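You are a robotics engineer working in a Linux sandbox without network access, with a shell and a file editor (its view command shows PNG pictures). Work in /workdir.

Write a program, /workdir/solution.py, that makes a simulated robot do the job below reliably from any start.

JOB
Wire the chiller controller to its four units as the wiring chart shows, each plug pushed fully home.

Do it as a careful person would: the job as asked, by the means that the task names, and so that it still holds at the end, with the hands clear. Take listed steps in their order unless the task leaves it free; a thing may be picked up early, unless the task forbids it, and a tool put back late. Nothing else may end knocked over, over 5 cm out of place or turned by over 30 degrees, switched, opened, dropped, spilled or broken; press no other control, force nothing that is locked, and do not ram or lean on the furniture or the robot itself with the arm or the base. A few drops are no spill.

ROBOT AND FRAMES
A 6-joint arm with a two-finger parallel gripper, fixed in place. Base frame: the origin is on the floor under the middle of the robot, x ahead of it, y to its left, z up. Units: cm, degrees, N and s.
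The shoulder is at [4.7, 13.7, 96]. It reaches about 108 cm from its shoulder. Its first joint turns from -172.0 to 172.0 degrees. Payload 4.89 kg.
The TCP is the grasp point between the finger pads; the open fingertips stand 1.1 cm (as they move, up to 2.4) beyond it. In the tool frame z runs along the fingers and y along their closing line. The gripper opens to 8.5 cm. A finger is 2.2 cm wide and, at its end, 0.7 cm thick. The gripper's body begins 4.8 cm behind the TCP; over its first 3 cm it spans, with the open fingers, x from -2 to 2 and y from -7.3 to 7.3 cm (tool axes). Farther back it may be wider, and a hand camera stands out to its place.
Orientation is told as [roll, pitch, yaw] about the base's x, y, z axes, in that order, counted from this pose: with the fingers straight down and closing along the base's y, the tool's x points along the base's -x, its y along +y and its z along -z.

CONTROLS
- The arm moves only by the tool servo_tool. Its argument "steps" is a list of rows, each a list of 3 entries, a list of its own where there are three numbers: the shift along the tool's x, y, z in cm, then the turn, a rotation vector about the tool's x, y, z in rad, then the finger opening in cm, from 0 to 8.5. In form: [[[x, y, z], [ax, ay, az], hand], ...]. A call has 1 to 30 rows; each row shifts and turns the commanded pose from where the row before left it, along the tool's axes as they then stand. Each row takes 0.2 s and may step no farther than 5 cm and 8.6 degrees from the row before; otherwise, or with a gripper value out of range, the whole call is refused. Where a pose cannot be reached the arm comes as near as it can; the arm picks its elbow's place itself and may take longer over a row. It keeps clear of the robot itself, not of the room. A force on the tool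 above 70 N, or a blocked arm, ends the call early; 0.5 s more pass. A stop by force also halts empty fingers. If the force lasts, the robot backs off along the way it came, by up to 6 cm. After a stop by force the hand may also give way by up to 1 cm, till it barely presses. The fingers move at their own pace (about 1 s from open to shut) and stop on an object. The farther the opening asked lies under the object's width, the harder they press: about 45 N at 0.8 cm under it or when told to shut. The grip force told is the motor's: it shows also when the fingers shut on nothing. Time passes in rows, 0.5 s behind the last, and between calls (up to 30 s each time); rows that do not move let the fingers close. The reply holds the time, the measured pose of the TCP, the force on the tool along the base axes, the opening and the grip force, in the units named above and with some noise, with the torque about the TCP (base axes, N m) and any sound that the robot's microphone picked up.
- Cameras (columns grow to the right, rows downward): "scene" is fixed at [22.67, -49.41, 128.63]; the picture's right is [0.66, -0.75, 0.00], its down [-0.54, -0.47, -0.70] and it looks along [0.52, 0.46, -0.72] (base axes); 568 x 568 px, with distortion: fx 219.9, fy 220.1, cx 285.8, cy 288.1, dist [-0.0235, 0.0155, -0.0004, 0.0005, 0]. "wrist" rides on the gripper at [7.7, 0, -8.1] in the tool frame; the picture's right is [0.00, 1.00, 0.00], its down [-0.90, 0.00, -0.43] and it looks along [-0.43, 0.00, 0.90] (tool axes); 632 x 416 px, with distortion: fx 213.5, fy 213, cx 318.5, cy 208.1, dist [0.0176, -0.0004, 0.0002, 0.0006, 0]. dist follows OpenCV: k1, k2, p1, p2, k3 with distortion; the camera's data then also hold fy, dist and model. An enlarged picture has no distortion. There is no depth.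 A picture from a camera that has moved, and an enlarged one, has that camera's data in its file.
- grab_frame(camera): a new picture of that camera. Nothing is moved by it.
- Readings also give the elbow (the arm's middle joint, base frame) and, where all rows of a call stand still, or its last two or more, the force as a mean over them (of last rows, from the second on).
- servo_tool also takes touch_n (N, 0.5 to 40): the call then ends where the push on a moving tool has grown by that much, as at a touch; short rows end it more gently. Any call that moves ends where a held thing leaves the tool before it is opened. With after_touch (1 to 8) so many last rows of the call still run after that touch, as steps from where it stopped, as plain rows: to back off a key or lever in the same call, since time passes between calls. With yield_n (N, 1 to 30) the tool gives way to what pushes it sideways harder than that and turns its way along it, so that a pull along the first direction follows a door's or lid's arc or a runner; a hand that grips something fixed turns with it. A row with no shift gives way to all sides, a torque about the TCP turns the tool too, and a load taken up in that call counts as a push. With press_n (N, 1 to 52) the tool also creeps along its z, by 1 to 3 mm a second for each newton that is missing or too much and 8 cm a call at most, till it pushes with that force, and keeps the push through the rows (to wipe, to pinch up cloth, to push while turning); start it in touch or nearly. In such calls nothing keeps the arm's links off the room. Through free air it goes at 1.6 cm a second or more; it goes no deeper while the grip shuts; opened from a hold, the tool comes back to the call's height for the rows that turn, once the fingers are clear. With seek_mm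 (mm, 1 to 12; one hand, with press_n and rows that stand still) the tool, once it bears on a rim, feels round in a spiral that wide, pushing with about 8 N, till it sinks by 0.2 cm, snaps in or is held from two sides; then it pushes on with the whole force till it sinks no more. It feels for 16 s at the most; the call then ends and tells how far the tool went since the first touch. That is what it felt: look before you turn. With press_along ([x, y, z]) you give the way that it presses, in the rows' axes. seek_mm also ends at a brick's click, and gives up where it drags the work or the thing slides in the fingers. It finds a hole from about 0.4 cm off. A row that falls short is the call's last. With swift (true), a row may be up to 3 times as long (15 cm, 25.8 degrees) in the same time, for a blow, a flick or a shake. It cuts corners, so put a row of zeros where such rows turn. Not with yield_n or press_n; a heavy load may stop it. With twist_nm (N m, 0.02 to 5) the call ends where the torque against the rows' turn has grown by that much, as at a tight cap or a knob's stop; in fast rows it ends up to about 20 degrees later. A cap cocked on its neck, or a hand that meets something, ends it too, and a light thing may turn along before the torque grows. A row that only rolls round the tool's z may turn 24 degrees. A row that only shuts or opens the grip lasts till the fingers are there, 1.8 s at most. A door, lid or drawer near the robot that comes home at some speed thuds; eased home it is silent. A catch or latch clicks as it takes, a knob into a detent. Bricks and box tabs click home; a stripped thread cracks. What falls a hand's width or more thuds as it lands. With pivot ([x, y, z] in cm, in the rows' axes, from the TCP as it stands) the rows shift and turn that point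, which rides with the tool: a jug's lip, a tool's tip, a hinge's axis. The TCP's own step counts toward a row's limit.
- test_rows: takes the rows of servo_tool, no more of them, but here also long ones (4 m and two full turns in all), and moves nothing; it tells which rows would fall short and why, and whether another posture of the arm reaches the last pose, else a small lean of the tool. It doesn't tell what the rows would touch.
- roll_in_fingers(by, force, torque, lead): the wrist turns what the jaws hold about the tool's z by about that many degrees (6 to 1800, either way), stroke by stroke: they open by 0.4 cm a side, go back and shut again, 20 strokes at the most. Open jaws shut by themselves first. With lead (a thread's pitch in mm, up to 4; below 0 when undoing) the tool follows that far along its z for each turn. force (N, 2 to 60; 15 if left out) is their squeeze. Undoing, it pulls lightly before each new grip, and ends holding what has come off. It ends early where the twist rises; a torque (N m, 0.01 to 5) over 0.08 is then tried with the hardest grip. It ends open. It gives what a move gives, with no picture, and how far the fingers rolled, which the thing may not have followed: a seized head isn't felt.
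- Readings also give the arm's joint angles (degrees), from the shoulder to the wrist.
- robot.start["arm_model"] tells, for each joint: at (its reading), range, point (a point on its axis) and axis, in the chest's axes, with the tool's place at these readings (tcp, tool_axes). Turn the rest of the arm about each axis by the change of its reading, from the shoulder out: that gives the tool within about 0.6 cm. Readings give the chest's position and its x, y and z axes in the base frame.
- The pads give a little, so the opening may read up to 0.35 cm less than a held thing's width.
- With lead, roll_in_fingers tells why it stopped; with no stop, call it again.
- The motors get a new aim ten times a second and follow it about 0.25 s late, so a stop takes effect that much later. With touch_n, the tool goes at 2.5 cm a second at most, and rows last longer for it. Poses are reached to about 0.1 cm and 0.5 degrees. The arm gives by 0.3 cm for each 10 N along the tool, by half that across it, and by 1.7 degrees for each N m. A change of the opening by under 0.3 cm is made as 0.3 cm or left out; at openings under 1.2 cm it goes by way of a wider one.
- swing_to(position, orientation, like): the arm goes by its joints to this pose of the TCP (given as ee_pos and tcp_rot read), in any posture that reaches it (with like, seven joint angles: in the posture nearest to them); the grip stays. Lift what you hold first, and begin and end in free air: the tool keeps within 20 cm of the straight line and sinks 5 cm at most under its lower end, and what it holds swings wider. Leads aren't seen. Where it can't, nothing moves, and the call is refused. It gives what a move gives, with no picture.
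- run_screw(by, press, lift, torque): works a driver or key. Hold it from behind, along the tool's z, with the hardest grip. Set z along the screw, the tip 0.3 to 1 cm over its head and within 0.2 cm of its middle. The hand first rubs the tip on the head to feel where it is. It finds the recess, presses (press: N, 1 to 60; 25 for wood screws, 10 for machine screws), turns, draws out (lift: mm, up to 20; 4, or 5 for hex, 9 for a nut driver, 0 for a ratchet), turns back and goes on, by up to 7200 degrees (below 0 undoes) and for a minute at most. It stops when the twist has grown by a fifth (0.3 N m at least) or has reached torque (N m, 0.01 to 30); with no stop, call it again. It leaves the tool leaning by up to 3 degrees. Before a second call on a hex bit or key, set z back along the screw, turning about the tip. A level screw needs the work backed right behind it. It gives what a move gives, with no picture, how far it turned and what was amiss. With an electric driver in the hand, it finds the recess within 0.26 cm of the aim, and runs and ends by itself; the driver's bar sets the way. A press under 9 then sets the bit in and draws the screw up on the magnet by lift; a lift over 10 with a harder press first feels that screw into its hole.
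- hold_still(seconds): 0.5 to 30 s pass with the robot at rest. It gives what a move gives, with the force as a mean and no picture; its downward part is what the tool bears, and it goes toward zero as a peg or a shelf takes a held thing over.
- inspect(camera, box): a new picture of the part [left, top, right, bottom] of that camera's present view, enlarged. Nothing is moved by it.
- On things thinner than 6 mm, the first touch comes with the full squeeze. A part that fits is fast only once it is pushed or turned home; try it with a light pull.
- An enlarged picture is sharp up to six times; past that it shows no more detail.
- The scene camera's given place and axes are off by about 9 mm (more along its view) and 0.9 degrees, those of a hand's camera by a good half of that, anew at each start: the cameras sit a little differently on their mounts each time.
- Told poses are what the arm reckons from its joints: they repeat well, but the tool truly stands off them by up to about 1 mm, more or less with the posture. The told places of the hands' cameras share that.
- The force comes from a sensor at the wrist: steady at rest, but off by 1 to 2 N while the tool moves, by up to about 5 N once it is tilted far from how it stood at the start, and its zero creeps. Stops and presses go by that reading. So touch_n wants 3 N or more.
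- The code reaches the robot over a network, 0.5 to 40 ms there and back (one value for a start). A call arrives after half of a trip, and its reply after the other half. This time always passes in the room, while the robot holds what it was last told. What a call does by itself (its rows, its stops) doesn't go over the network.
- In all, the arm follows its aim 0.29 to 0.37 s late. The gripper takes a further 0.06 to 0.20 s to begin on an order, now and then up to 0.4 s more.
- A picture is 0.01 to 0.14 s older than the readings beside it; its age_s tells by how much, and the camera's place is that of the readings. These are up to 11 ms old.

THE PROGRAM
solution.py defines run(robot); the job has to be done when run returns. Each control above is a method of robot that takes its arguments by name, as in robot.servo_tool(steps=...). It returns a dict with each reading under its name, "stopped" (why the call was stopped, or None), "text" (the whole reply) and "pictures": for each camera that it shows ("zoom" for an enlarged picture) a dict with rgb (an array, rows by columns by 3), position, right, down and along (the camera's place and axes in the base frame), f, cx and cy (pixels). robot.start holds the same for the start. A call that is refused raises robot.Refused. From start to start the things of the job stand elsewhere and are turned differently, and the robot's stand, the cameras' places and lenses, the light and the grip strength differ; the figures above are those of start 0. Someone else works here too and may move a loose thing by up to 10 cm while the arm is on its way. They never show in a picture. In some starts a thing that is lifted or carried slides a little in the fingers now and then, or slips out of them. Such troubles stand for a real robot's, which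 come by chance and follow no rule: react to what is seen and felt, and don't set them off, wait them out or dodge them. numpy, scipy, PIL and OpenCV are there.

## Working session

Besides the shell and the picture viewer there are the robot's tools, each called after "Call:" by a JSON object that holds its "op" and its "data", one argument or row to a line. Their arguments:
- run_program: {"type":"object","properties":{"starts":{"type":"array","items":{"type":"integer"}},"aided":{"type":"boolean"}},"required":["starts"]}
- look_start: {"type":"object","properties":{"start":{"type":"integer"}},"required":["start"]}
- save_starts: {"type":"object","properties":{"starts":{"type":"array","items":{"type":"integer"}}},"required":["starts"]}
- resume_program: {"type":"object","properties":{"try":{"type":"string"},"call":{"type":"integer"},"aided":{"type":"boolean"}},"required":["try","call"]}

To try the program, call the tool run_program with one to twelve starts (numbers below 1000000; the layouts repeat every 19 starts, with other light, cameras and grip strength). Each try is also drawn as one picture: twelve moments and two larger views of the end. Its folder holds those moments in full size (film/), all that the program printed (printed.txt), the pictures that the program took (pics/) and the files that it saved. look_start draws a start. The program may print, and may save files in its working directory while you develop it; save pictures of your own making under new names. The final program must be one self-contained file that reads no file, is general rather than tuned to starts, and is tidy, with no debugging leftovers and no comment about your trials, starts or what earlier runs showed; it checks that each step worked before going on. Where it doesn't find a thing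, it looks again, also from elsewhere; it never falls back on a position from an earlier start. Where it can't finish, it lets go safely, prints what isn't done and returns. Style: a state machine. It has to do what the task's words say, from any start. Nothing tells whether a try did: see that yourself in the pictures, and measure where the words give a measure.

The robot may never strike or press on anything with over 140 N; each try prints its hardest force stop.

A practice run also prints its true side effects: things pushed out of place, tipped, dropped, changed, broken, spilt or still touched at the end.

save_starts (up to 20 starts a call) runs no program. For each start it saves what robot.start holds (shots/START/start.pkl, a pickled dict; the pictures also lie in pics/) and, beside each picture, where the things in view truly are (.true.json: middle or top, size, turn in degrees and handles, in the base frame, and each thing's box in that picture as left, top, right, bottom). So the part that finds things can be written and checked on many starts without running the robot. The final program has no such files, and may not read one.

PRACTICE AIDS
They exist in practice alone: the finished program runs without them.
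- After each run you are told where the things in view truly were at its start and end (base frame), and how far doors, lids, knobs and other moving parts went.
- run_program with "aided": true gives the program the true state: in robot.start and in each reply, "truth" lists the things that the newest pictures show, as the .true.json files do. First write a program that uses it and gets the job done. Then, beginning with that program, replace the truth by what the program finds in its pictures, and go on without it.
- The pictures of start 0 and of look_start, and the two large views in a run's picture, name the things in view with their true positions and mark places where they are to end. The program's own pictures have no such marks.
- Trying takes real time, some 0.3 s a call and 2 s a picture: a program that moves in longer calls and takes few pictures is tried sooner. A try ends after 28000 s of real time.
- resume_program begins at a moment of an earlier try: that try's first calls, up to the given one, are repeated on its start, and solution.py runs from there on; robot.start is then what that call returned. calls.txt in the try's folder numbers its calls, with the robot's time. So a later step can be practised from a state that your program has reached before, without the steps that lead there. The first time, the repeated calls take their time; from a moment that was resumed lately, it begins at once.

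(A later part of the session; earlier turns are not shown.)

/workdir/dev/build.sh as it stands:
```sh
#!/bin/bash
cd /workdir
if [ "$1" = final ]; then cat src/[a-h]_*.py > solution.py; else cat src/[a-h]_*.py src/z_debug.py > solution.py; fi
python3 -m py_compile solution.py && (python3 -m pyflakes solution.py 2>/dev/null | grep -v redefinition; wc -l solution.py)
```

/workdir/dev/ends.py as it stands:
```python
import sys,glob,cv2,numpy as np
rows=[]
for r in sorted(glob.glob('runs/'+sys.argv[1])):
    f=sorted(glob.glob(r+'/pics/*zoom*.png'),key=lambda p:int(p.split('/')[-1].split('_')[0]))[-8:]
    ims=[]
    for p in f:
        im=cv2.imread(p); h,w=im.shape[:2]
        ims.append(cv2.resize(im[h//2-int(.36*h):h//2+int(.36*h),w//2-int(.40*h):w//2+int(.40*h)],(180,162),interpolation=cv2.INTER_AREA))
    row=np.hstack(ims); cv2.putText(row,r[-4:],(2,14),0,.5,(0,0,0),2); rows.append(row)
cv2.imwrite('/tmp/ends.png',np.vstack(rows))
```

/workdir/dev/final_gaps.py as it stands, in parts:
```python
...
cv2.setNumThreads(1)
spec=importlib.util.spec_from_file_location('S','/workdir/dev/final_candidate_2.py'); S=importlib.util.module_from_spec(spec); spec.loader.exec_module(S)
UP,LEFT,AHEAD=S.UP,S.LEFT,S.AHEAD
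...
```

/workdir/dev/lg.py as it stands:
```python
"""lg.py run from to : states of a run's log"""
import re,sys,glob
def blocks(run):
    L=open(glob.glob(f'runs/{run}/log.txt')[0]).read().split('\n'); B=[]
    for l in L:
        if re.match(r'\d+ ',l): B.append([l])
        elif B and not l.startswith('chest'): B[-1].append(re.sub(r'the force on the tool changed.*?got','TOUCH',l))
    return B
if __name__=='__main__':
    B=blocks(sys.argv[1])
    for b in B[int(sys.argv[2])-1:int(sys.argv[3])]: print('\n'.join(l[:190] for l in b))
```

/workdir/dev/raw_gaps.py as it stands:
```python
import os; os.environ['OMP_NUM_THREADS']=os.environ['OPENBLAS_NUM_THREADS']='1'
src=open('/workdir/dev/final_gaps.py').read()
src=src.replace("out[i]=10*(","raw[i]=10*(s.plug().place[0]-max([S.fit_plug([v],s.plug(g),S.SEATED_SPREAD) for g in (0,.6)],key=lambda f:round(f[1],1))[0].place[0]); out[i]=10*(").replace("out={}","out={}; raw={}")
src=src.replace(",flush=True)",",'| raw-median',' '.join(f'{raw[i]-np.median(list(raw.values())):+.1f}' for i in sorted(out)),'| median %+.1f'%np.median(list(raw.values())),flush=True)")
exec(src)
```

Call:
{"op": "run_program", "data": {
  "starts": [214,227],
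  "aided": true
}}

```text
start 214: the program ran to its end; ended at 1479 s after 760 calls; force stops 0; side effects: none; picture: runs/036_start214/film.png
truly, at the start (base frame, cm): red lead middle [29.2, -44.0, 74.3]; red plug middle [38.7, -53.1, 74.8], turned -147.0 degrees; red plug middle [33.6, -56.3, 74.8], turned -147.0 degrees; blue lead middle [36.0, -34.6, 74.3]; blue plug middle [48.8, -37.3, 74.8], turned -115.0 degrees; blue plug middle [46.3, -42.7, 74.8], turned -115.0 degrees; yellow lead middle [64.3, -17.8, 74.3]; yellow plug middle [77.4, -18.5, 74.8], turned -106.0 degrees; yellow plug middle [75.7, -24.3, 74.8], turned -106.0 degrees; green lead middle [52.4, -20.5, 74.3]; green plug middle [64.3, -25.8, 74.8], turned -127.0 degrees; green plug middle [60.7, -30.6, 74.8], turned -127.0 degrees
truly, at the end (base frame, cm): red lead middle [57.0, -28.6, 76.1]; red plug middle [55.4, -45.0, 77.0], turned -135.0 degrees; red plug middle [72.8, -27.6, 77.0], turned 80.0 degrees; blue lead middle [64.0, -21.5, 75.4]; blue plug middle [81.3, -19.1, 77.0], turned -135.0 degrees; blue plug middle [61.6, -38.7, 77.0], turned -135.0 degrees; yellow lead middle [48.2, -36.4, 75.3]; yellow plug middle [64.7, -35.6, 77.0], turned -134.0 degrees; yellow plug middle [47.3, -53.0, 77.0], turned -135.0 degrees; green lead middle [41.5, -44.9, 76.2]; green plug middle [58.5, -41.9, 77.0], turned -134.0 degrees; cracked impeller middle [115.7, -13.9, 75.4], turned -135.0 degrees; scrap tray middle [105.4, 8.4, 75.5], turned -135.0 degrees
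CHECK 0.04/1.0 -0.01/1.0 -0.00/1.0 -0.06/1.0 -0.03/1.0 -0.02/1.0 0.00/0.7 -0.03/1.0 -0.01/0.9 0.01/1.0 -0.02/1.0 -0.00/1.0 -0.02/1.0 -0.01/1.0 -0.02/1.0 -0.03/1.0 -0.05/1.0 -0.00/0.9 -0.02/1.0 -0.01/1.0 -0.03/1.0 0.01/1.0 -0.00/1.0 -0.00/0.9 0.01/1.0 -0.01/1.0 -0.02/1.0 -0.01/1.0 -0.00/1.0 0.00/1.0 0.03/0.7 -0.05/1.0 0.01/0.9 -0.01/1.0 0.00/1.0 -0.01/1.0 -0.01/1.0 -0.01/1.0 -0.02/0.9 -0.02/1.0 -0.04/1.0 -0.05/0.7 -0.01/1.0 0.01/1.0 0.00/1.0 -0.00/1.0 -0.02/1.0 -0.01/1.0 -0.03/1.0 0.02/0.7 -0.01/1.0 -0.02/1.0 -0.00/1.0 0.01/1.0 -0.01/1.0 0.01/1.0 -0.05/1.0 -0.01/0.7 -0.01/1.0 -0.02/1.0 0.00/1.0 0.02/1.0 0.01/1.0 0.01/1.0 -0.01/1.0 0.00/1.0 -0.01/1.0 -0.02/1.0 -0.01/1.0 -0.00/1.0 0.02/0.9 -0.05/1.0
PUSH 21 14 22 11 15 18 19 26
SUMMARY filled 8 {} short [] cpu 41

start 227: the program ran to its end; ended at 1458 s after 753 calls; force stops 0; side effects: none; picture: runs/036_start227/film.png
truly, at the start (base frame, cm): red lead middle [43.0, -39.3, 74.3]; red plug middle [56.1, -39.2, 74.8], turned -103.0 degrees; red plug middle [54.8, -45.0, 74.8], turned -103.0 degrees; blue lead middle [64.6, -13.8, 74.3]; blue plug middle [72.5, -24.2, 74.8], turned -156.0 degrees; blue plug middle [67.0, -26.6, 74.8], turned -156.0 degrees; yellow lead middle [81.7, -3.3, 74.3]; yellow plug middle [93.3, -11.0, 74.8], turned -129.0 degrees; yellow plug middle [87.6, -14.0, 74.8], turned -131.0 degrees; green lead middle [74.1, -7.7, 74.3]; green plug middle [83.2, -16.9, 74.8], turned -144.0 degrees; green plug middle [78.4, -20.2, 74.8], turned -150.0 degrees
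truly, at the end (base frame, cm): red lead middle [74.0, -17.6, 75.5]; red plug middle [90.5, -16.9, 77.0], turned -135.0 degrees; red plug middle [73.1, -34.3, 77.0], turned -136.0 degrees; blue lead middle [82.5, -11.0, 76.2]; blue plug middle [79.3, -28.1, 77.0], turned -136.0 degrees; blue plug middle [99.0, -8.5, 77.0], turned 37.0 degrees; yellow lead middle [66.2, -28.0, 75.9]; yellow plug middle [65.0, -42.4, 77.0], turned -163.0 degrees; yellow plug middle [82.4, -25.0, 77.0], turned -135.0 degrees; green lead middle [59.6, -33.0, 76.8]; green plug middle [76.2, -31.2, 77.0], turned -135.0 degrees; wiring chart middle [95.4, -47.3, 87.3], turned -131.0 degrees
CHECK 0.01/1.0 0.00/0.7 0.02/1.0 0.01/1.0 -0.01/1.0 -0.02/1.0 -0.00/1.0 0.04/1.0 -0.01/1.0 -0.01/1.0 0.01/1.0 -0.01/1.0 -0.01/1.0 -0.02/1.0 -0.00/1.0 0.03/1.0 -0.01/1.0 -0.02/1.0 -0.03/1.0 0.01/1.0 0.00/1.0 0.02/1.0 -0.01/0.7 0.01/1.0 -0.01/1.0 0.02/1.0 0.05/1.0 0.00/1.0 -0.01/1.0 -0.04/1.0 -0.01/1.0 0.01/1.0 0.02/1.0 -0.02/0.7 0.03/1.0 0.00/1.0 -0.01/1.0 -0.02/1.0 -0.01/1.0 0.03/1.0 0.01/1.0 -0.03/1.0 -0.02/1.0 -0.04/1.0 0.02/1.0 0.03/1.0 -0.01/1.0 0.05/1.0 0.02/1.0 -0.00/1.0 -0.02/1.0 0.01/1.0 -0.01/1.0 0.00/1.0 0.02/0.7 0.02/1.0 -0.01/1.0 0.02/1.0 -0.02/1.0 -0.01/1.0 0.01/1.0 -0.00/1.0 0.02/0.7 -0.03/1.0 0.02/1.0 0.01/0.7 0.02/1.0 0.01/1.0 -0.01/1.0 -0.02/1.0 0.03/1.0 0.02/1.0
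PUSH 16 17 25 13 15 17 14 20
SUMMARY filled 8 {} short ['rise'] cpu 42
```

```bash
cd /workdir; grep -h GAPS runs/036_start214/log.txt; echo; grep -h GAPS runs/036_start227/log.txt; python3 dev/raw_gaps.py '036_*'; grep -B8 -A6 SHORT runs/036_start227/log.txt | cut -c1-220; python3 dev/cyc.py -o 036_start214 036_start227
```

```text
   GAPS [ 0.2  0.3  0.6  0.   0.3 -0.1  0.1 -0.4]
   GAPS [ 0.1  0.2  0.   0.2  0.3  0.2 -0.1  0.1]
   GAPS [ 0.2  0.1  0.3 -0.1  0.5  0.   0.   0. ]
   GAPS [-0.   0.   0.1  0.2  0.5 -0.3  0.1 -0.1]
   GAPS [ 0.1  0.1  0.1 -0.   0.2  0.2  0.1 -0.1]
   GAPS [ 0.1 -0.1 -0.   0.   0.4  0.5  0.2  0.1]
   GAPS [ 0.1  0.2  0.  -0.1  0.3 -0.2  0.1 -0.1]
   GAPS [ 0.1  0.2 -0.  -0.2  0.5  0.1 -0.1 -0.1]
   GAPS [ 0.   0.1  0.2  0.1  0.5 -0.2 -0.   0.1]

   GAPS [ 0.2  0.1 -0.1 -0.2 -0.4  0.  -0.  -0.1]
   GAPS [ 0.2  0.1  0.1 -0.1 -0.3  0.   0.1  0.1]
   GAPS [ 0.3 -0.1 -0.  -0.2  0.1  0.2  0.1 -0.1]
   GAPS [ 0.4  0.1 -0.  -0.5 -0.1  0.1 -0.2  0.1]
   GAPS [ 0.2  0.1 -0.  -0.3 -0.3  0.1  0.2 -0.2]
   GAPS [ 0.2  0.4 -0.2 -0.3 -0.1  0.3  0.1 -0.5]
   GAPS [ 0.2 -0.1  0.1 -0.  -0.2  0.  -0.2 -0.2]
   GAPS [ 0.2  0.1 -0.1  0.   0.1 -0.2 -0.2  0.3]
   GAPS [ 0.2  0.1 -0.1 -0.2 -0.2 -0.3 -0.1 -0.2]
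036_start214 mm over flush: -0.0 -0.1 -0.0 +0.0 -0.1 +0.1 +0.0 -0.0 | raw-median -0.0 -0.0 +0.1 +0.0 +0.4 -0.2 -0.1 +0.1 | median +0.1
036_start227 mm over flush: -0.0 -0.1 -0.1 -0.0 +0.2 -0.2 +0.0 -0.2 | raw-median +0.3 +0.2 +0.0 -0.0 -0.1 -0.2 +0.0 -0.1 | median -0.1
   fit b(-11.2,-5.5,0.85|-21,-0) conf 1.00 d [ 0.01 -0.01 -0.01] [-0.7  0.  -0.1] err [-0.02  0.04  0.01] yaw -0 tilt 90
   width 1.6 34.7 F [ 0.02  1.76 -0.33] off [-0.01  0.02 -0.  ]
9 hoist call 65 t 81.6
   F [ 1.4   3.26 -0.16] off [ 0.04  0.2  -0.1 ]
10 lay_out call 67 t 103.9
   F [-0.11  1.05 -0.6 ] off [-0.06  0.09 -0.21]
11 lay_down call 71 t 144.7
12 rise call 73 t 148.5
   ! SHORT ['rise', 12] out of reach, approached as far as the arm can: row 15 (row 15: joint 3 at its end (1 is at the shoulder); short by 1.0 cm and 0.0 degrees)
13 survey call 74 t 154.7
14 choose call 82 t 163.1
   loose g(-6.8,12.8,0.84|-10,0) r(-10.1,-22.0,0.84|32,1) y(-3.8,24.1,0.84|6,-0) r(-6.9,-27.2,0.84|32,0) y(-5.7,18.0,0.84|4,0) g(-7.8,7.1,0.84|-15,0) b(-16.1,29.6,0.84|-65,-0) b(-8.1,38.1,0.84|-8,-0)
   -> g(-6.8,12.8,0.84|-10,0) None g(-14.2,-19.1,0.85|-50,-0) course [[-25, -24], [-29, -2], [-14, -19]]
15 study call 82 t 163.1
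   rest g(-6.7,12.9,0.92|-9,-1) conf 0.83 roll 1 err [-0.12  0.05  0.07] yaw -0 tilt 90
== 036_start214 20 cycles
   74 g(-7.9,-23.4|-46,1)>S-30 w1.68 aim[0.74 [0.04, -0.08, -0.1] [-0.4, -0.5, 0.0]]
   105 b(-7.2,25.8|39,-0)>aside PUSH_AGAIN
   111 y(-1.5,6.6|1,0)>aside PUSH_AGAIN
   117 g(-1.5,-30.0|-0,0)>aside PUSH_AGAIN
   123 b(-1.5,2.2|-1,0)>aside PUSH_AGAIN
   129 b(-1.5,30.0|0,0)>aside PUSH_AGAIN
   135 g(-1.5,-2.2|1,0)>aside PUSH_AGAIN
   141 y(-1.5,-18.0|-0,0)>aside PUSH_AGAIN
   147 r(-1.5,-6.6|-0,0)>aside PUSH_AGAIN
== 036_start227 20 cycles
   5 b(-11.2,-5.5|-21,0)>aside{-14,28 -29,46 -7,38} rise:['rise', 12] out of reach, approached as far as the arm can:
   105 b(-8.3,26.2|56,0)>aside PUSH_AGAIN
   111 y(-1.5,6.6|1,0)>aside PUSH_AGAIN
   117 g(-1.4,-30.0|-0,0)>aside PUSH_AGAIN
   123 b(-1.5,2.3|-1,0)>aside PUSH_AGAIN
   129 b(-1.6,30.0|-0,-0)>aside PUSH_AGAIN
   135 g(-1.5,-2.2|0,0)>aside PUSH_AGAIN
   141 y(-1.5,-17.9|-0,0)>aside PUSH_AGAIN
   147 r(-1.5,-6.5|-1,0)>aside PUSH_AGAIN
```

```bash
cd /workdir && dev/build.sh final && cp solution.py dev/final_candidate_3.py && md5sum solution.py && awk 'length>120' solution.py | wc -l && grep -n -i "truth\|pickle\|open(\|debug\|start [0-9]\|trial" solution.py; grep -n "print(" solution.py; sed -i 's/final_candidate_2/final_candidate_3/' dev/final_gaps.py; ls runs | grep -o 'start.*' | sort -u | grep -c "start95"; python3 -c "print([s%19 for s in range(9500,9520)])"
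```

```text
1643 solution.py
c3ebf88bf3dcb12cbbabd844296c9eb6  solution.py
0
1042:            print("Stopped:", trouble)
1636:            print("Not done: none of the leads is wired")
1639:                print("Not done:", socket, "isn't fully home" if socket.filled else "isn't in")
0
[0, 1, 2, 3, 4, 5, 6, 7, 8, 9, 10, 11, 12, 13, 14, 15, 16, 17, 18, 0]
```

Call:
{"op": "run_program", "data": {
  "starts": [9500,9501,9502,9503,9504,9505,9506,9507,9508,9509]
}}

```text
start 9500: the program ran to its end; ended at 1098 s after 471 calls; force stops 0; side effects: none; picture: runs/037_start9500/film.png
truly, at the start (base frame, cm): red lead middle [27.8, -38.6, 74.3]; red plug middle [40.5, -42.1, 74.8], turned -119.0 degrees; red plug middle [37.6, -47.4, 74.8], turned -119.0 degrees; blue lead middle [41.8, -26.9, 74.3]; blue plug middle [54.0, -31.5, 74.8], turned -124.0 degrees; blue plug middle [50.7, -36.5, 74.8], turned -124.0 degrees; yellow lead middle [65.1, -4.3, 74.3]; yellow plug middle [73.7, -14.1, 74.8], turned -152.0 degrees; yellow plug middle [68.4, -17.0, 74.8], turned -152.0 degrees; green lead middle [54.2, -14.8, 74.3]; green plug middle [63.9, -23.6, 74.8], turned -145.0 degrees; green plug middle [58.9, -27.0, 74.8], turned -145.0 degrees; new impeller middle [93.7, 29.4, 75.4], turned -135.0 degrees
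truly, at the end (base frame, cm): red lead middle [57.8, -23.0, 75.3]; red plug middle [55.4, -37.9, 77.0], turned -136.0 degrees; red plug middle [72.8, -20.5, 77.0], turned -135.0 degrees; blue lead middle [63.9, -14.5, 75.4]; blue plug middle [81.3, -12.0, 76.9], turned -135.0 degrees; blue plug middle [61.6, -31.6, 77.0], turned -136.0 degrees; yellow lead middle [48.1, -29.4, 76.2]; yellow plug middle [47.4, -45.9, 77.0], turned 45.0 degrees; yellow plug middle [64.7, -28.6, 77.0], turned -178.0 degrees; green lead middle [41.5, -38.0, 75.9]; green plug middle [38.9, -54.4, 77.0], turned 56.0 degrees; green plug middle [58.5, -34.8, 77.0], turned -134.0 degrees; wiring chart middle [78.3, -48.7, 87.3], turned -132.0 degrees; cracked impeller middle [115.7, -6.8, 75.4], turned -135.0 degrees; scrap tray middle [105.4, 15.5, 75.5], turned -135.0 degrees

start 9501: the program ran to its end; ended at 1233 s after 532 calls; force stops 0; side effects: none; picture: runs/037_start9501/film.png
truly, at the start (base frame, cm): red lead middle [48.7, -38.1, 74.3]; red plug middle [54.1, -50.1, 74.8], turned -169.0 degrees; red plug middle [48.2, -51.2, 74.8], turned -169.0 degrees; blue lead middle [58.6, -27.6, 74.5]; blue plug middle [66.5, -38.0, 74.8], turned -157.0 degrees; blue plug middle [60.9, -40.4, 74.8], turned -151.0 degrees; yellow lead middle [72.6, -20.1, 74.3]; yellow plug middle [85.7, -20.8, 74.8], turned -106.0 degrees; yellow plug middle [84.0, -26.6, 74.8], turned -106.0 degrees; green lead middle [58.8, -25.4, 74.5]; green plug middle [71.9, -24.8, 74.8], turned -101.0 degrees; green plug middle [70.7, -30.6, 74.9], turned -100.0 degrees
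truly, at the end (base frame, cm): red lead middle [72.0, -23.1, 75.8]; red plug middle [69.6, -37.9, 77.0], turned -135.0 degrees; red plug middle [86.9, -20.5, 77.0], turned -135.0 degrees; blue lead middle [78.6, -14.4, 76.1]; blue plug middle [75.8, -31.6, 77.0], turned -136.0 degrees; blue plug middle [95.4, -12.0, 77.0], turned 68.0 degrees; yellow lead middle [62.2, -29.4, 75.3]; yellow plug middle [78.9, -28.6, 77.0], turned -134.0 degrees; green lead middle [55.7, -37.7, 76.3]; green plug middle [72.7, -34.8, 77.0], turned 46.0 degrees; cracked impeller middle [129.9, -6.8, 75.4], turned -135.0 degrees

start 9502: the program ran to its end; ended at 1043 s after 442 calls; force stops 0; side effects: none; picture: runs/037_start9502/film.png
truly, at the start (base frame, cm): red lead middle [40.7, -28.9, 74.3]; red plug middle [45.1, -41.3, 74.8], turned -173.0 degrees; red plug middle [39.1, -41.9, 74.8], turned -174.0 degrees; blue lead middle [44.1, -42.2, 74.3]; blue plug middle [57.3, -42.3, 74.8], turned -105.0 degrees; blue plug middle [55.7, -48.1, 74.8], turned -105.0 degrees; yellow lead middle [66.9, -12.3, 74.3]; yellow plug middle [79.9, -12.8, 74.8], turned -105.0 degrees; yellow plug middle [78.3, -18.6, 74.8], turned -105.0 degrees; green lead middle [58.7, -28.1, 74.3]; green plug middle [68.6, -36.7, 74.8], turned -144.0 degrees; green plug middle [63.7, -40.1, 74.8], turned -144.0 degrees
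truly, at the end (base frame, cm): red lead middle [63.2, -28.4, 75.3]; red plug middle [79.9, -27.6, 77.0], turned -135.0 degrees; red plug middle [62.5, -44.9, 77.0], turned -136.0 degrees; blue lead middle [71.0, -21.5, 75.5]; blue plug middle [88.4, -19.1, 77.0], turned -135.0 degrees; blue plug middle [68.7, -38.7, 77.0], turned -136.0 degrees; yellow lead middle [55.4, -37.3, 76.2]; yellow plug middle [54.4, -53.0, 77.0], turned -115.0 degrees; yellow plug middle [71.8, -35.6, 77.0], turned -134.0 degrees; green lead middle [50.2, -46.1, 75.5]; green plug middle [45.9, -61.5, 77.0], turned -135.0 degrees; green plug middle [65.6, -41.9, 77.0], turned -134.0 degrees; cracked impeller middle [122.8, -13.9, 75.4], turned -135.0 degrees; wiring chart middle [81.6, -61.1, 87.3], turned -128.0 degrees; scrap tray middle [112.5, 8.4, 75.5], turned -135.0 degrees

start 9503: the program ran to its end; ended at 1167 s after 501 calls; force stops 0; side effects: none; picture: runs/037_start9503/film.png
truly, at the start (base frame, cm): red lead middle [38.2, -45.8, 74.3]; red plug middle [51.3, -46.6, 74.8], turned -107.0 degrees; red plug middle [49.5, -52.3, 74.8], turned -107.0 degrees; blue lead middle [66.0, -21.4, 74.6]; blue plug middle [74.5, -31.8, 74.9], turned -149.0 degrees; blue plug middle [68.7, -33.8, 74.8], turned -150.0 degrees; yellow lead middle [74.8, -7.8, 74.3]; yellow plug middle [87.3, -11.6, 74.8], turned -120.0 degrees; yellow plug middle [84.3, -16.8, 74.8], turned -120.0 degrees; green lead middle [68.9, -19.7, 74.4]; green plug middle [81.5, -22.9, 74.8], turned -122.0 degrees; green plug middle [78.9, -28.0, 74.8], turned -118.0 degrees
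truly, at the end (base frame, cm): red lead middle [73.8, -24.8, 75.6]; red plug middle [90.5, -24.0, 77.0], turned -135.0 degrees; red plug middle [73.1, -41.4, 77.0], turned -135.0 degrees; blue lead middle [82.4, -18.1, 76.1]; blue plug middle [79.3, -35.2, 77.0], turned -135.0 degrees; blue plug middle [99.0, -15.5, 77.0], turned 33.0 degrees; yellow lead middle [66.0, -33.4, 75.7]; yellow plug middle [65.0, -49.5, 77.0], turned -148.0 degrees; yellow plug middle [82.4, -32.1, 77.0], turned -134.0 degrees; green lead middle [59.0, -42.1, 77.8]; green plug middle [56.5, -58.0, 77.0], turned 45.0 degrees; green plug middle [76.2, -38.3, 77.0], turned -135.0 degrees; wiring chart middle [95.4, -52.8, 87.3], turned -138.0 degrees

start 9504: the program ran to its end; ended at 1111 s after 483 calls; force stops 0; side effects: none; picture: runs/037_start9504/film.png
truly, at the start (base frame, cm): red lead middle [42.7, -27.2, 74.3]; red plug middle [49.0, -38.7, 74.8], turned -164.0 degrees; red plug middle [43.2, -40.3, 74.8], turned -164.0 degrees; blue lead middle [54.5, -24.2, 74.3]; blue plug middle [66.7, -29.0, 74.8], turned -125.0 degrees; blue plug middle [63.3, -33.9, 74.8], turned -125.0 degrees; yellow lead middle [65.0, -0.2, 74.3]; yellow plug middle [77.6, -3.6, 74.8], turned -118.0 degrees; yellow plug middle [74.8, -8.9, 74.8], turned -118.0 degrees; green lead middle [69.2, -11.4, 74.3]; green plug middle [79.9, -19.5, 74.8], turned -149.0 degrees; green plug middle [74.7, -22.7, 74.8], turned -149.0 degrees
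truly, at the end (base frame, cm): red lead middle [68.4, -19.4, 75.3]; red plug middle [66.0, -34.3, 77.0], turned -135.0 degrees; red plug middle [83.4, -17.0, 77.0], turned -135.0 degrees; blue lead middle [74.6, -10.9, 75.4]; blue plug middle [91.9, -8.5, 77.0], turned -135.0 degrees; blue plug middle [72.3, -28.1, 77.0], turned -136.0 degrees; yellow lead middle [58.9, -26.7, 76.1]; yellow plug middle [57.9, -42.4, 76.9], turned 133.0 degrees; yellow plug middle [75.3, -25.0, 77.0], turned -134.0 degrees; green lead middle [52.2, -34.4, 76.2]; green plug middle [49.5, -50.9, 77.0], turned -154.0 degrees; green plug middle [69.1, -31.2, 77.0], turned -135.0 degrees; wiring chart middle [87.1, -46.9, 87.3], turned -143.0 degrees

start 9505: the program ran to its end; ended at 1046 s after 443 calls; force stops 0; side effects: none; picture: runs/037_start9505/film.png
truly, at the start (base frame, cm): red lead middle [29.2, -44.0, 74.3]; red plug middle [38.7, -53.1, 74.8], turned -147.0 degrees; red plug middle [33.6, -56.3, 74.8], turned -147.0 degrees; blue lead middle [36.0, -34.6, 74.3]; blue plug middle [48.8, -37.3, 74.8], turned -115.0 degrees; blue plug middle [46.3, -42.7, 74.8], turned -115.0 degrees; yellow lead middle [64.3, -17.8, 74.3]; yellow plug middle [77.4, -18.5, 74.8], turned -106.0 degrees; yellow plug middle [75.7, -24.3, 74.8], turned -106.0 degrees; green lead middle [52.4, -20.5, 74.3]; green plug middle [64.3, -25.8, 74.8], turned -127.0 degrees; green plug middle [60.7, -30.5, 74.8], turned -127.0 degrees
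truly, at the end (base frame, cm): red lead middle [57.0, -28.5, 76.1]; red plug middle [55.4, -44.9, 77.0], turned -136.0 degrees; red plug middle [72.8, -27.6, 77.0], turned 25.0 degrees; blue lead middle [64.0, -21.5, 75.4]; blue plug middle [81.3, -19.1, 77.0], turned -135.0 degrees; blue plug middle [61.7, -38.7, 77.0], turned -136.0 degrees; yellow lead middle [48.2, -36.4, 75.3]; yellow plug middle [64.7, -35.6, 77.0], turned -135.0 degrees; yellow plug middle [47.4, -53.0, 77.0], turned -135.0 degrees; green lead middle [41.5, -44.8, 76.1]; green plug middle [38.9, -61.5, 77.0], turned -83.0 degrees; green plug middle [58.5, -41.8, 77.0], turned -134.0 degrees; cracked impeller middle [115.7, -13.8, 75.4], turned -135.0 degrees; scrap tray middle [105.4, 8.4, 75.5], turned -135.0 degrees

start 9506: the program ran to its end; ended at 1383 s after 584 calls; force stops 0; side effects: none; picture: runs/037_start9506/film.png
truly, at the start (base frame, cm): red lead middle [33.7, -53.1, 74.3]; red plug middle [43.0, -62.4, 74.8], turned -148.0 degrees; red plug middle [37.9, -65.5, 74.8], turned -148.0 degrees; blue lead middle [46.3, -44.6, 74.3]; blue plug middle [57.3, -51.7, 74.8], turned -136.0 degrees; blue plug middle [53.0, -55.9, 74.8], turned -136.0 degrees; yellow lead middle [64.2, -22.1, 74.5]; yellow plug middle [77.1, -23.7, 74.8], turned -111.0 degrees; yellow plug middle [75.3, -29.4, 74.9], turned -113.0 degrees; green lead middle [69.4, -25.0, 74.3]; green plug middle [74.4, -37.1, 74.8], turned -172.0 degrees; green plug middle [68.4, -37.9, 74.8], turned -170.0 degrees
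truly, at the end (base frame, cm): red lead middle [64.1, -35.6, 76.1]; red plug middle [62.5, -52.0, 77.0], turned -136.0 degrees; red plug middle [79.9, -34.6, 77.0], turned 33.0 degrees; blue lead middle [72.8, -30.5, 76.2]; blue plug middle [68.7, -45.8, 77.0], turned 176.0 degrees; blue plug middle [88.4, -26.1, 77.0], turned -135.0 degrees; yellow lead middle [55.6, -44.2, 76.3]; yellow plug middle [71.8, -42.7, 77.0], turned 45.0 degrees; yellow plug middle [54.4, -60.1, 77.0], turned -94.0 degrees; green lead middle [48.3, -51.3, 75.8]; green plug middle [45.9, -68.6, 77.0], turned 45.0 degrees; green plug middle [65.6, -48.9, 77.0], turned 45.0 degrees; cracked impeller middle [122.8, -20.9, 75.4], turned -135.0 degrees; scrap tray middle [112.5, 1.3, 75.5], turned -135.0 degrees

start 9507: the program ran to its end; ended at 1039 s after 440 calls; force stops 0; side effects: none; picture: runs/037_start9507/film.png
truly, at the start (base frame, cm): red lead middle [34.6, -38.0, 74.3]; red plug middle [46.0, -44.5, 74.8], turned -133.0 degrees; red plug middle [41.9, -48.9, 74.8], turned -133.0 degrees; blue lead middle [55.9, -24.5, 74.4]; blue plug middle [64.2, -34.2, 74.8], turned -159.0 degrees; blue plug middle [58.6, -36.3, 74.8], turned -159.0 degrees; yellow lead middle [75.9, 0.1, 74.3]; yellow plug middle [88.0, -4.9, 74.8], turned -126.0 degrees; yellow plug middle [84.5, -9.8, 74.8], turned -126.0 degrees; green lead middle [49.0, -18.2, 74.3]; green plug middle [61.8, -20.6, 74.8], turned -114.0 degrees; green plug middle [59.4, -26.1, 74.8], turned -114.0 degrees
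truly, at the end (base frame, cm): red lead middle [63.3, -21.2, 75.3]; red plug middle [62.5, -37.9, 77.0], turned -135.0 degrees; blue lead middle [71.0, -14.6, 75.1]; blue plug middle [88.4, -12.0, 77.0], turned -135.0 degrees; blue plug middle [68.7, -31.6, 77.0], turned -136.0 degrees; yellow lead middle [56.9, -31.0, 75.9]; yellow plug middle [54.4, -45.9, 77.0], turned -135.0 degrees; yellow plug middle [71.8, -28.6, 77.0], turned 74.0 degrees; green lead middle [48.5, -37.7, 76.1]; green plug middle [45.9, -54.4, 77.0], turned -168.0 degrees; green plug middle [65.6, -34.8, 77.0], turned -134.0 degrees; wiring chart middle [84.8, -51.2, 87.3], turned -139.0 degrees

start 9508: the program ran to its end; ended at 1105 s after 474 calls; force stops 0; side effects: none; picture: runs/037_start9508/film.png
truly, at the start (base frame, cm): red lead middle [31.7, -44.6, 74.3]; red plug middle [43.6, -50.2, 74.8], turned -129.0 degrees; red plug middle [39.8, -54.9, 74.8], turned -129.0 degrees; blue lead middle [53.5, -29.9, 74.3]; blue plug middle [63.4, -38.4, 74.8], turned -144.0 degrees; blue plug middle [58.6, -41.9, 74.8], turned -144.0 degrees; yellow lead middle [68.7, -11.7, 74.3]; yellow plug middle [77.6, -21.3, 74.8], turned -150.0 degrees; yellow plug middle [72.4, -24.3, 74.8], turned -150.0 degrees; green lead middle [64.4, -30.0, 74.3]; green plug middle [75.6, -36.6, 74.8], turned -134.0 degrees; green plug middle [71.4, -40.9, 74.8], turned -134.0 degrees
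truly, at the end (base frame, cm): red lead middle [66.7, -31.9, 75.3]; red plug middle [83.4, -31.1, 77.0], turned -135.0 degrees; red plug middle [66.0, -48.5, 77.0], turned -135.0 degrees; blue lead middle [74.6, -25.1, 75.4]; blue plug middle [91.9, -22.6, 77.0], turned -135.0 degrees; blue plug middle [72.2, -42.2, 77.0], turned -128.0 degrees; yellow lead middle [60.5, -41.7, 75.4]; yellow plug middle [75.3, -39.2, 77.0], turned -134.0 degrees; green lead middle [53.9, -49.6, 75.9]; green plug middle [49.5, -65.0, 77.0], turned -135.0 degrees; green plug middle [69.1, -45.4, 77.0], turned 109.0 degrees; cracked impeller middle [126.3, -17.4, 75.4], turned -135.0 degrees; wiring chart middle [85.0, -65.0, 87.3], turned -141.0 degrees

start 9509: the program ran to its end; ended at 1172 s after 508 calls; force stops 0; side effects: none; picture: runs/037_start9509/film.png
truly, at the start (base frame, cm): red lead middle [30.5, -47.0, 74.3]; red plug middle [42.8, -51.4, 74.8], turned -123.0 degrees; red plug middle [39.6, -56.5, 74.8], turned -123.0 degrees; blue lead middle [48.7, -23.3, 74.3]; blue plug middle [58.8, -31.6, 74.8], turned -143.0 degrees; blue plug middle [54.0, -35.2, 74.8], turned -143.0 degrees; yellow lead middle [79.8, -13.1, 74.3]; yellow plug middle [85.9, -24.7, 74.8], turned -166.0 degrees; yellow plug middle [80.0, -26.2, 74.8], turned -166.0 degrees; green lead middle [69.3, -20.9, 74.3]; green plug middle [76.5, -31.8, 74.8], turned -160.0 degrees; green plug middle [70.9, -33.9, 74.8], turned -160.0 degrees
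truly, at the end (base frame, cm): red lead middle [63.2, -28.4, 75.3]; red plug middle [79.9, -27.6, 77.0], turned -135.0 degrees; red plug middle [62.5, -45.0, 77.0], turned -135.0 degrees; blue lead middle [71.7, -21.7, 76.1]; blue plug middle [68.7, -38.7, 77.0], turned -135.0 degrees; blue plug middle [88.4, -19.1, 77.0], turned 19.0 degrees; yellow lead middle [56.4, -38.8, 77.3]; yellow plug middle [71.8, -35.6, 77.0], turned 152.0 degrees; yellow plug middle [54.4, -53.0, 77.0], turned -135.0 degrees; green lead middle [48.7, -44.6, 76.2]; green plug middle [65.6, -41.9, 77.0], turned 45.0 degrees; green plug middle [45.9, -61.5, 77.0], turned -84.0 degrees; cracked impeller middle [122.8, -13.9, 75.4], turned -135.0 degrees; wiring chart middle [81.9, -58.6, 87.3], turned -140.0 degrees; scrap tray middle [112.5, 8.4, 75.5], turned -135.0 degrees
```

```bash
cd /workdir && wc -c runs/037_*/printed.txt; python3 dev/raw_gaps.py '037_*'; python3 dev/ends.py '037_*'; cat dev/rounds.py; head -5 runs/037_start9506/calls.txt | cut -c1-250
```

```text
0 runs/037_start9500/printed.txt
0 runs/037_start9501/printed.txt
0 runs/037_start9502/printed.txt
0 runs/037_start9503/printed.txt
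0 runs/037_start9504/printed.txt
0 runs/037_start9505/printed.txt
0 runs/037_start9506/printed.txt
0 runs/037_start9507/printed.txt
0 runs/037_start9508/printed.txt
0 runs/037_start9509/printed.txt
0 total
037_start9500 mm over flush: +0.3 -0.0 +0.1 +0.1 +0.3 +0.1 +0.0 +0.0 | raw-median +0.3 -0.2 -0.0 +0.0 +0.1 -0.3 -0.5 +0.0 | median +0.0
runs/037_start9501 replay failed Trouble("the controller wasn't found")
037_start9502 mm over flush: +0.0 -0.0 +0.0 -0.0 +0.1 -0.0 +0.3 +0.0 | raw-median +0.1 -0.0 +0.1 +0.0 -0.1 -0.1 +0.1 -0.2 | median -0.1
037_start9503 mm over flush: +0.2 +0.2 +0.1 +0.0 +0.2 -0.0 +0.1 +0.0 | raw-median -0.1 +0.1 +0.0 +0.0 +0.5 -0.0 -0.2 -0.0 | median +0.2
037_start9504 mm over flush: -0.0 -0.1 -0.1 +0.1 +0.2 -0.1 +0.6 -0.1 | raw-median -0.2 -0.0 -0.2 +0.2 +0.2 -0.1 +0.5 +0.0 | median -0.2
037_start9505 mm over flush: +0.0 -0.1 -0.0 +0.2 -0.0 +0.1 +0.0 +0.0 | raw-median +0.2 +0.1 +0.0 -0.0 -0.4 -0.3 -0.1 +0.1 | median +0.1
037_start9506 mm over flush: +0.2 +0.1 -0.0 +0.0 +0.0 +0.1 +0.1 -0.1 | raw-median +0.6 -0.0 +0.0 -0.2 +0.1 -0.2 -0.1 +0.1 | median -0.1
037_start9507 mm over flush: +0.1 +0.2 +0.1 -0.0 +0.0 +0.0 +0.1 -0.1 | raw-median +0.2 +0.0 -0.1 -0.1 +0.2 -0.0 +0.0 -0.2 | median +0.0
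037_start9508 mm over flush: +0.0 +0.2 +0.2 +0.0 -0.0 -0.0 +0.0 -0.0 | raw-median -0.0 +0.0 +0.4 +0.4 -0.0 +0.4 -0.1 -0.1 | median -0.1
037_start9509 mm over flush: +0.3 +0.3 +0.1 -0.0 +0.1 +0.1 +0.1 +0.0 | raw-median -0.0 +0.1 +0.0 -0.1 -0.2 +0.2 +0.2 -0.1 | median -0.0
import sys,glob,json,numpy as np
for r in sys.argv[1:]:
    r=glob.glob('runs/*'+r)[-1]
    L=[l.split() for l in open(r+'/calls.txt') if l[0].isdigit()]
    ev=[];t0=0
    for n,t,_,k in L:
        t=float(t)
        if k=='inspect':
            f=json.load(open(f'{r}/pics/{int(n):03d}_zoom.json'))['f'] if glob.glob(f'{r}/pics/{int(n):03d}_zoom.json') else 0
            ev.append('P')
        else: ev.append(f'{t-t0:.1f}')
        t0=t
    s=' '.join(ev[47:])
    import re
    rounds=re.split(r'(?:P (?:[\d.]+ ){1,2}){5}P ',s)
    print(r)
    for x in rounds[1:-1]:
        if x.count('P')<2: print('   no socket:',x)
        elif x.count('P')>2: print('   other:',x)
1 2.6 s servo_tool
2 2.6 s grab_frame
3 4.5 s servo_tool
4 4.5 s inspect
5 6.4 s servo_tool
```

View /tmp/ends.png

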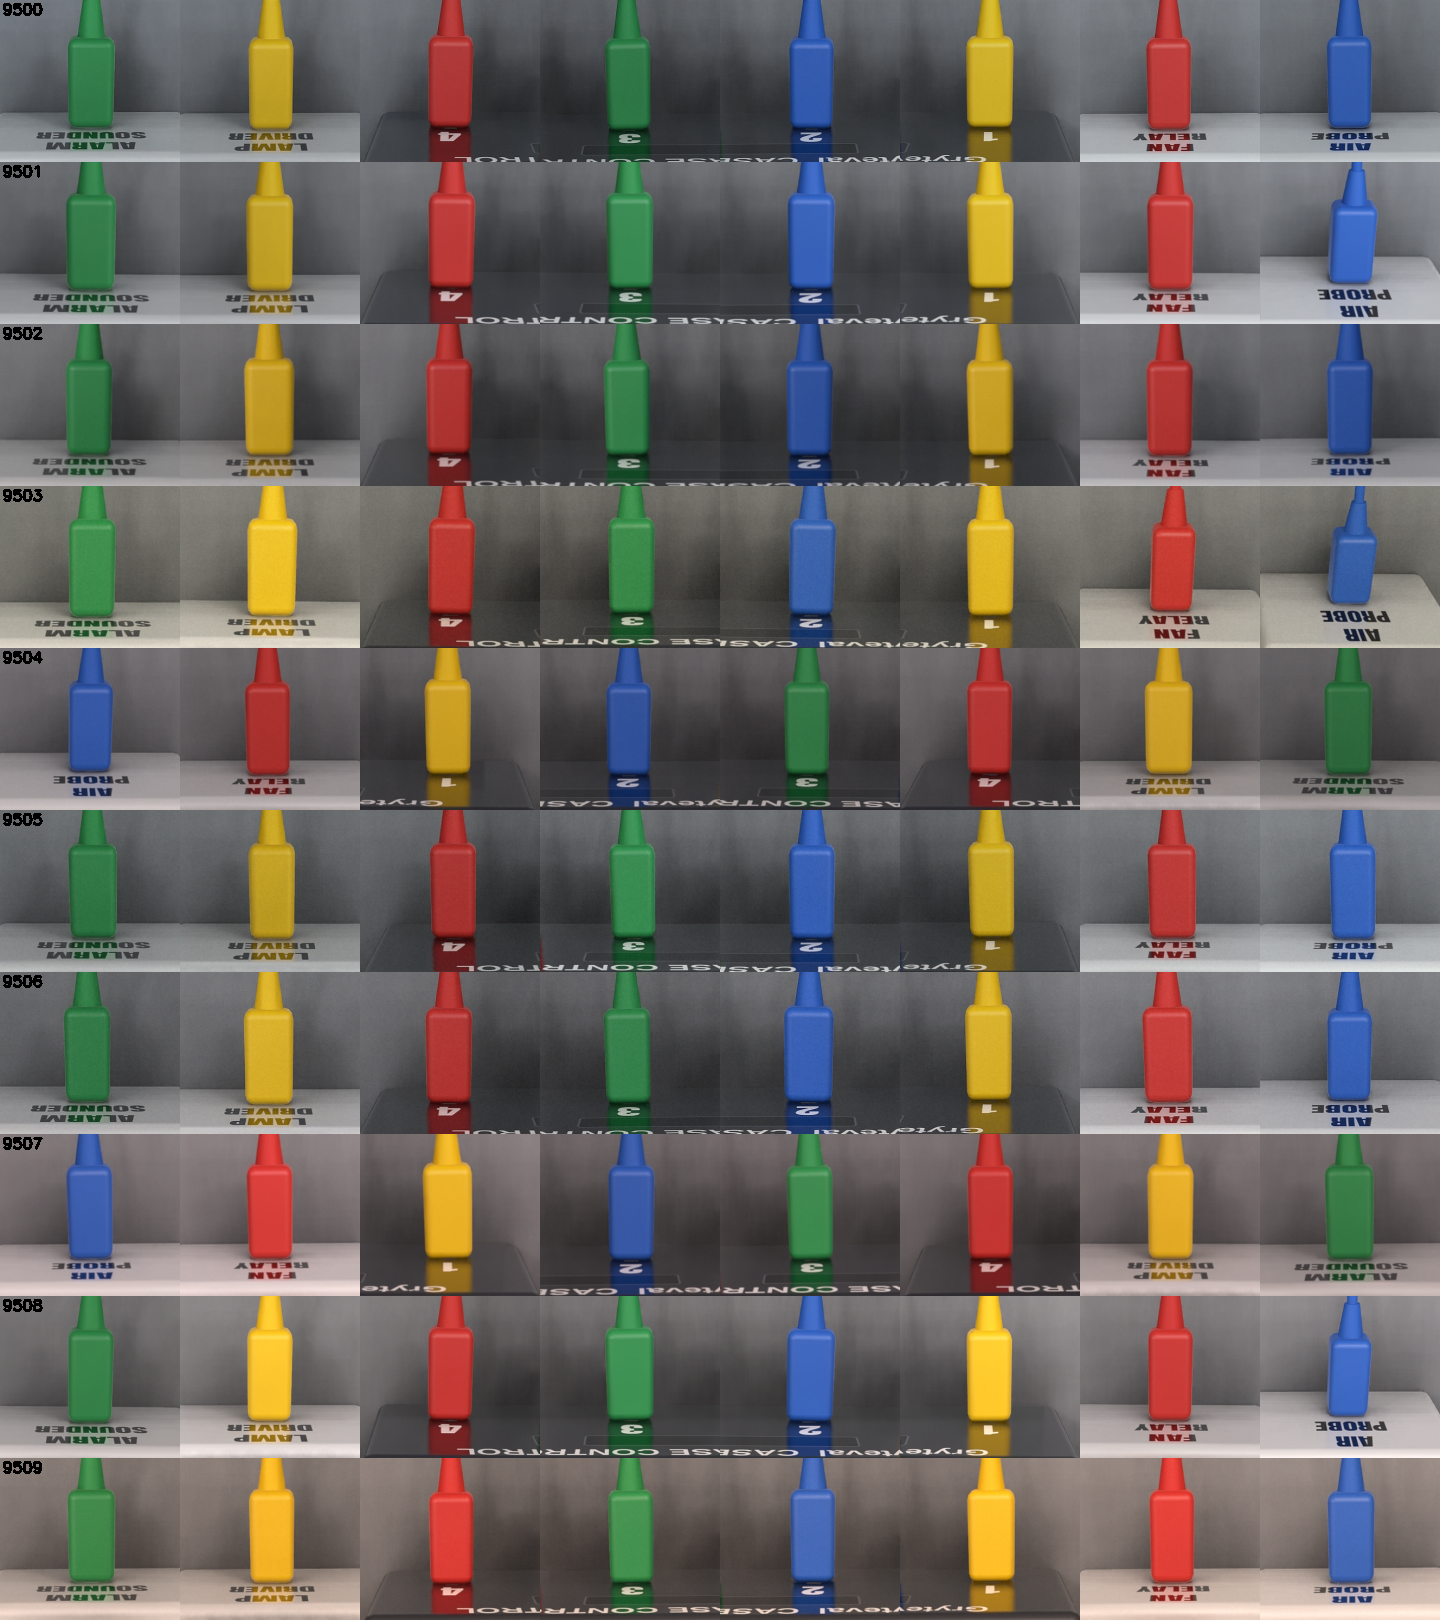

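```bash
cd /workdir && head -14 runs/037_start9501/calls.txt; ls runs/037_start9501/pics/*.png | head -12; for r in runs/03[2-7]_* runs/02[45]_*; do echo -n "$(ls $r/pics/*wrist.png | wc -l) "; done; echo; python3 dev/rounds.py start9500 start9501 start9503 start9504 start9506 start9508 start9509
```

```text
1 3.0 s servo_tool
2 3.0 s grab_frame
3 5.3 s servo_tool
4 5.3 s inspect
5 10.2 s servo_tool
6 10.2 s inspect
7 14.4 s servo_tool
8 14.4 s grab_frame
9 16.5 s servo_tool
10 16.5 s inspect
11 18.4 s servo_tool
12 18.4 s inspect
13 20.6 s servo_tool
14 20.6 s inspect
runs/037_start9501/pics/000_scene.png
runs/037_start9501/pics/000_wrist.png
runs/037_start9501/pics/002_wrist.png
runs/037_start9501/pics/005_zoom.png
runs/037_start9501/pics/007_zoom.png
runs/037_start9501/pics/010_wrist.png
runs/037_start9501/pics/012_zoom.png
runs/037_start9501/pics/014_zoom.png
runs/037_start9501/pics/017_zoom.png
runs/037_start9501/pics/019_zoom.png
runs/037_start9501/pics/021_zoom.png
runs/037_start9501/pics/024_zoom.png
2 2 2 2 2 2 2 2 2 2 2 2 2 2 2 2 2 2 2 2 2 2 2 2 2 3 2 2 2 2 2 2 2 2 2 2 2 2 2 2 2 2 2 2 2 2 2 2 2 2 2 2 2 2 
runs/037_start9500
   no socket: 2.1 1.8 P 1.8 2.4 1.8 11.1 11.4 11.8 11.6 11.1 10.6 2.0 1.4 7.1 2.4 
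   no socket: 2.1 1.8 P 1.8 2.4 1.6 11.3 11.5 11.3 11.3 11.0 2.1 2.0 1.6 7.1 2.2 
   no socket: 2.2 1.8 P 1.8 2.6 1.6 11.6 11.0 11.6 11.3 11.2 3.3 2.0 1.6 7.0 2.1 
runs/037_start9501
   other: 1.8 P 3.6 P 2.0 P 2.1 1.8 P 1.8 2.4 1.8 11.0 11.7 11.8 11.6 11.2 11.1 3.6 1.9 1.6 7.0 2.0 
   no socket: 2.3 1.8 1.7 2.3 2.0 3.7 1.7 6.7 2.4 
   no socket: 2.0 1.9 P 1.8 2.4 1.8 11.1 11.2 11.7 11.6 11.4 11.1 2.8 2.0 1.5 7.0 3.5 
   no socket: 3.7 1.8 1.7 2.4 1.8 11.3 11.0 11.8 11.8 11.2 9.2 1.8 2.0 1.8 7.2 2.9 
   no socket: 4.6 2.1 
   no socket: 2.1 P 4.6 1.8 1.7 2.4 1.8 3.1 1.6 6.7 4.1 
runs/037_start9503
   no socket: 2.2 1.9 P 1.9 2.4 1.9 11.3 11.2 11.8 11.4 11.0 7.7 2.0 1.7 7.1 2.7 
   no socket: 4.0 1.9 1.7 2.5 2.0 11.8 11.5 11.5 11.5 11.1 2.0 1.9 7.1 2.1 
   no socket: 4.0 1.8 P 1.9 2.4 1.9 11.0 12.3 11.7 11.4 11.0 3.6 2.3 1.6 7.0 2.1 
   no socket: 1.8 
   no socket: 1.6 1.8 1.8 2.6 1.7 1.4 1.5 1.4 1.5 1.5 1.8 1.5 1.6 2.3 5.1 2.3 
runs/037_start9504
   no socket: 2.3 1.9 P 1.9 2.5 1.9 11.8 11.4 11.9 11.5 11.2 9.2 2.1 1.7 7.2 2.5 
   no socket: 2.2 1.9 P 1.9 2.5 1.9 11.1 11.7 1.5 11.9 11.9 11.2 11.3 5.6 2.3 1.7 7.1 2.3 
   no socket: 1.8 
   no socket: 3.0 1.9 1.8 2.7 1.9 1.5 1.5 1.5 1.5 1.5 1.5 1.9 1.5 2.1 2.4 5.0 2.6 
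runs/037_start9506
   no socket: 2.3 1.9 P 1.8 2.5 1.6 11.8 10.3 11.5 11.2 10.8 2.2 2.2 1.7 7.1 2.6 
   no socket: 2.7 1.9 P 1.9 2.4 1.9 11.2 11.4 11.5 11.5 10.9 4.4 2.1 1.6 7.1 2.3 
   no socket: 2.2 1.8 P 1.9 2.4 2.3 11.0 11.9 11.6 11.1 11.2 7.3 2.3 1.4 7.1 3.5 
   no socket: 1.8 
   no socket: 2.4 1.8 1.7 2.5 1.6 1.5 1.4 1.5 1.4 1.5 1.8 1.5 1.8 2.3 5.0 2.4 
   no socket: 1.8 
   no socket: 2.4 1.8 1.7 2.5 1.6 1.5 1.4 1.5 1.4 1.5 1.8 1.5 1.8 2.3 5.0 2.5 
runs/037_start9508
   no socket: 2.1 1.8 P 1.8 2.4 1.8 11.3 10.9 11.6 11.2 10.9 5.9 2.2 1.6 7.1 2.2 
   no socket: 2.1 1.8 P 1.8 2.4 1.8 11.1 11.5 1.4 11.4 11.4 11.1 2.1 2.3 1.6 7.1 2.0 
   no socket: 2.1 1.8 P 1.8 2.5 1.8 11.1 11.7 3.3 11.8 11.6 11.2 11.1 2.1 2.0 1.4 7.1 2.0 
runs/037_start9509
   no socket: 2.1 1.8 P 1.9 2.6 1.8 11.5 10.5 11.8 11.5 11.0 9.9 2.2 1.5 7.1 2.6 
   no socket: 2.5 1.8 P 1.8 2.4 1.6 11.0 11.4 1.3 11.6 11.4 11.6 8.7 2.2 1.6 7.1 3.2 
   no socket: 2.5 1.8 P 1.8 2.6 1.6 11.4 11.3 1.4 11.0 11.1 9.4 2.0 1.6 7.1 2.8 
   no socket: 1.7 
   no socket: 2.7 1.8 1.7 2.4 1.6 1.4 1.4 1.3 1.5 1.3 1.8 1.4 1.6 2.2 5.1 2.4 
```

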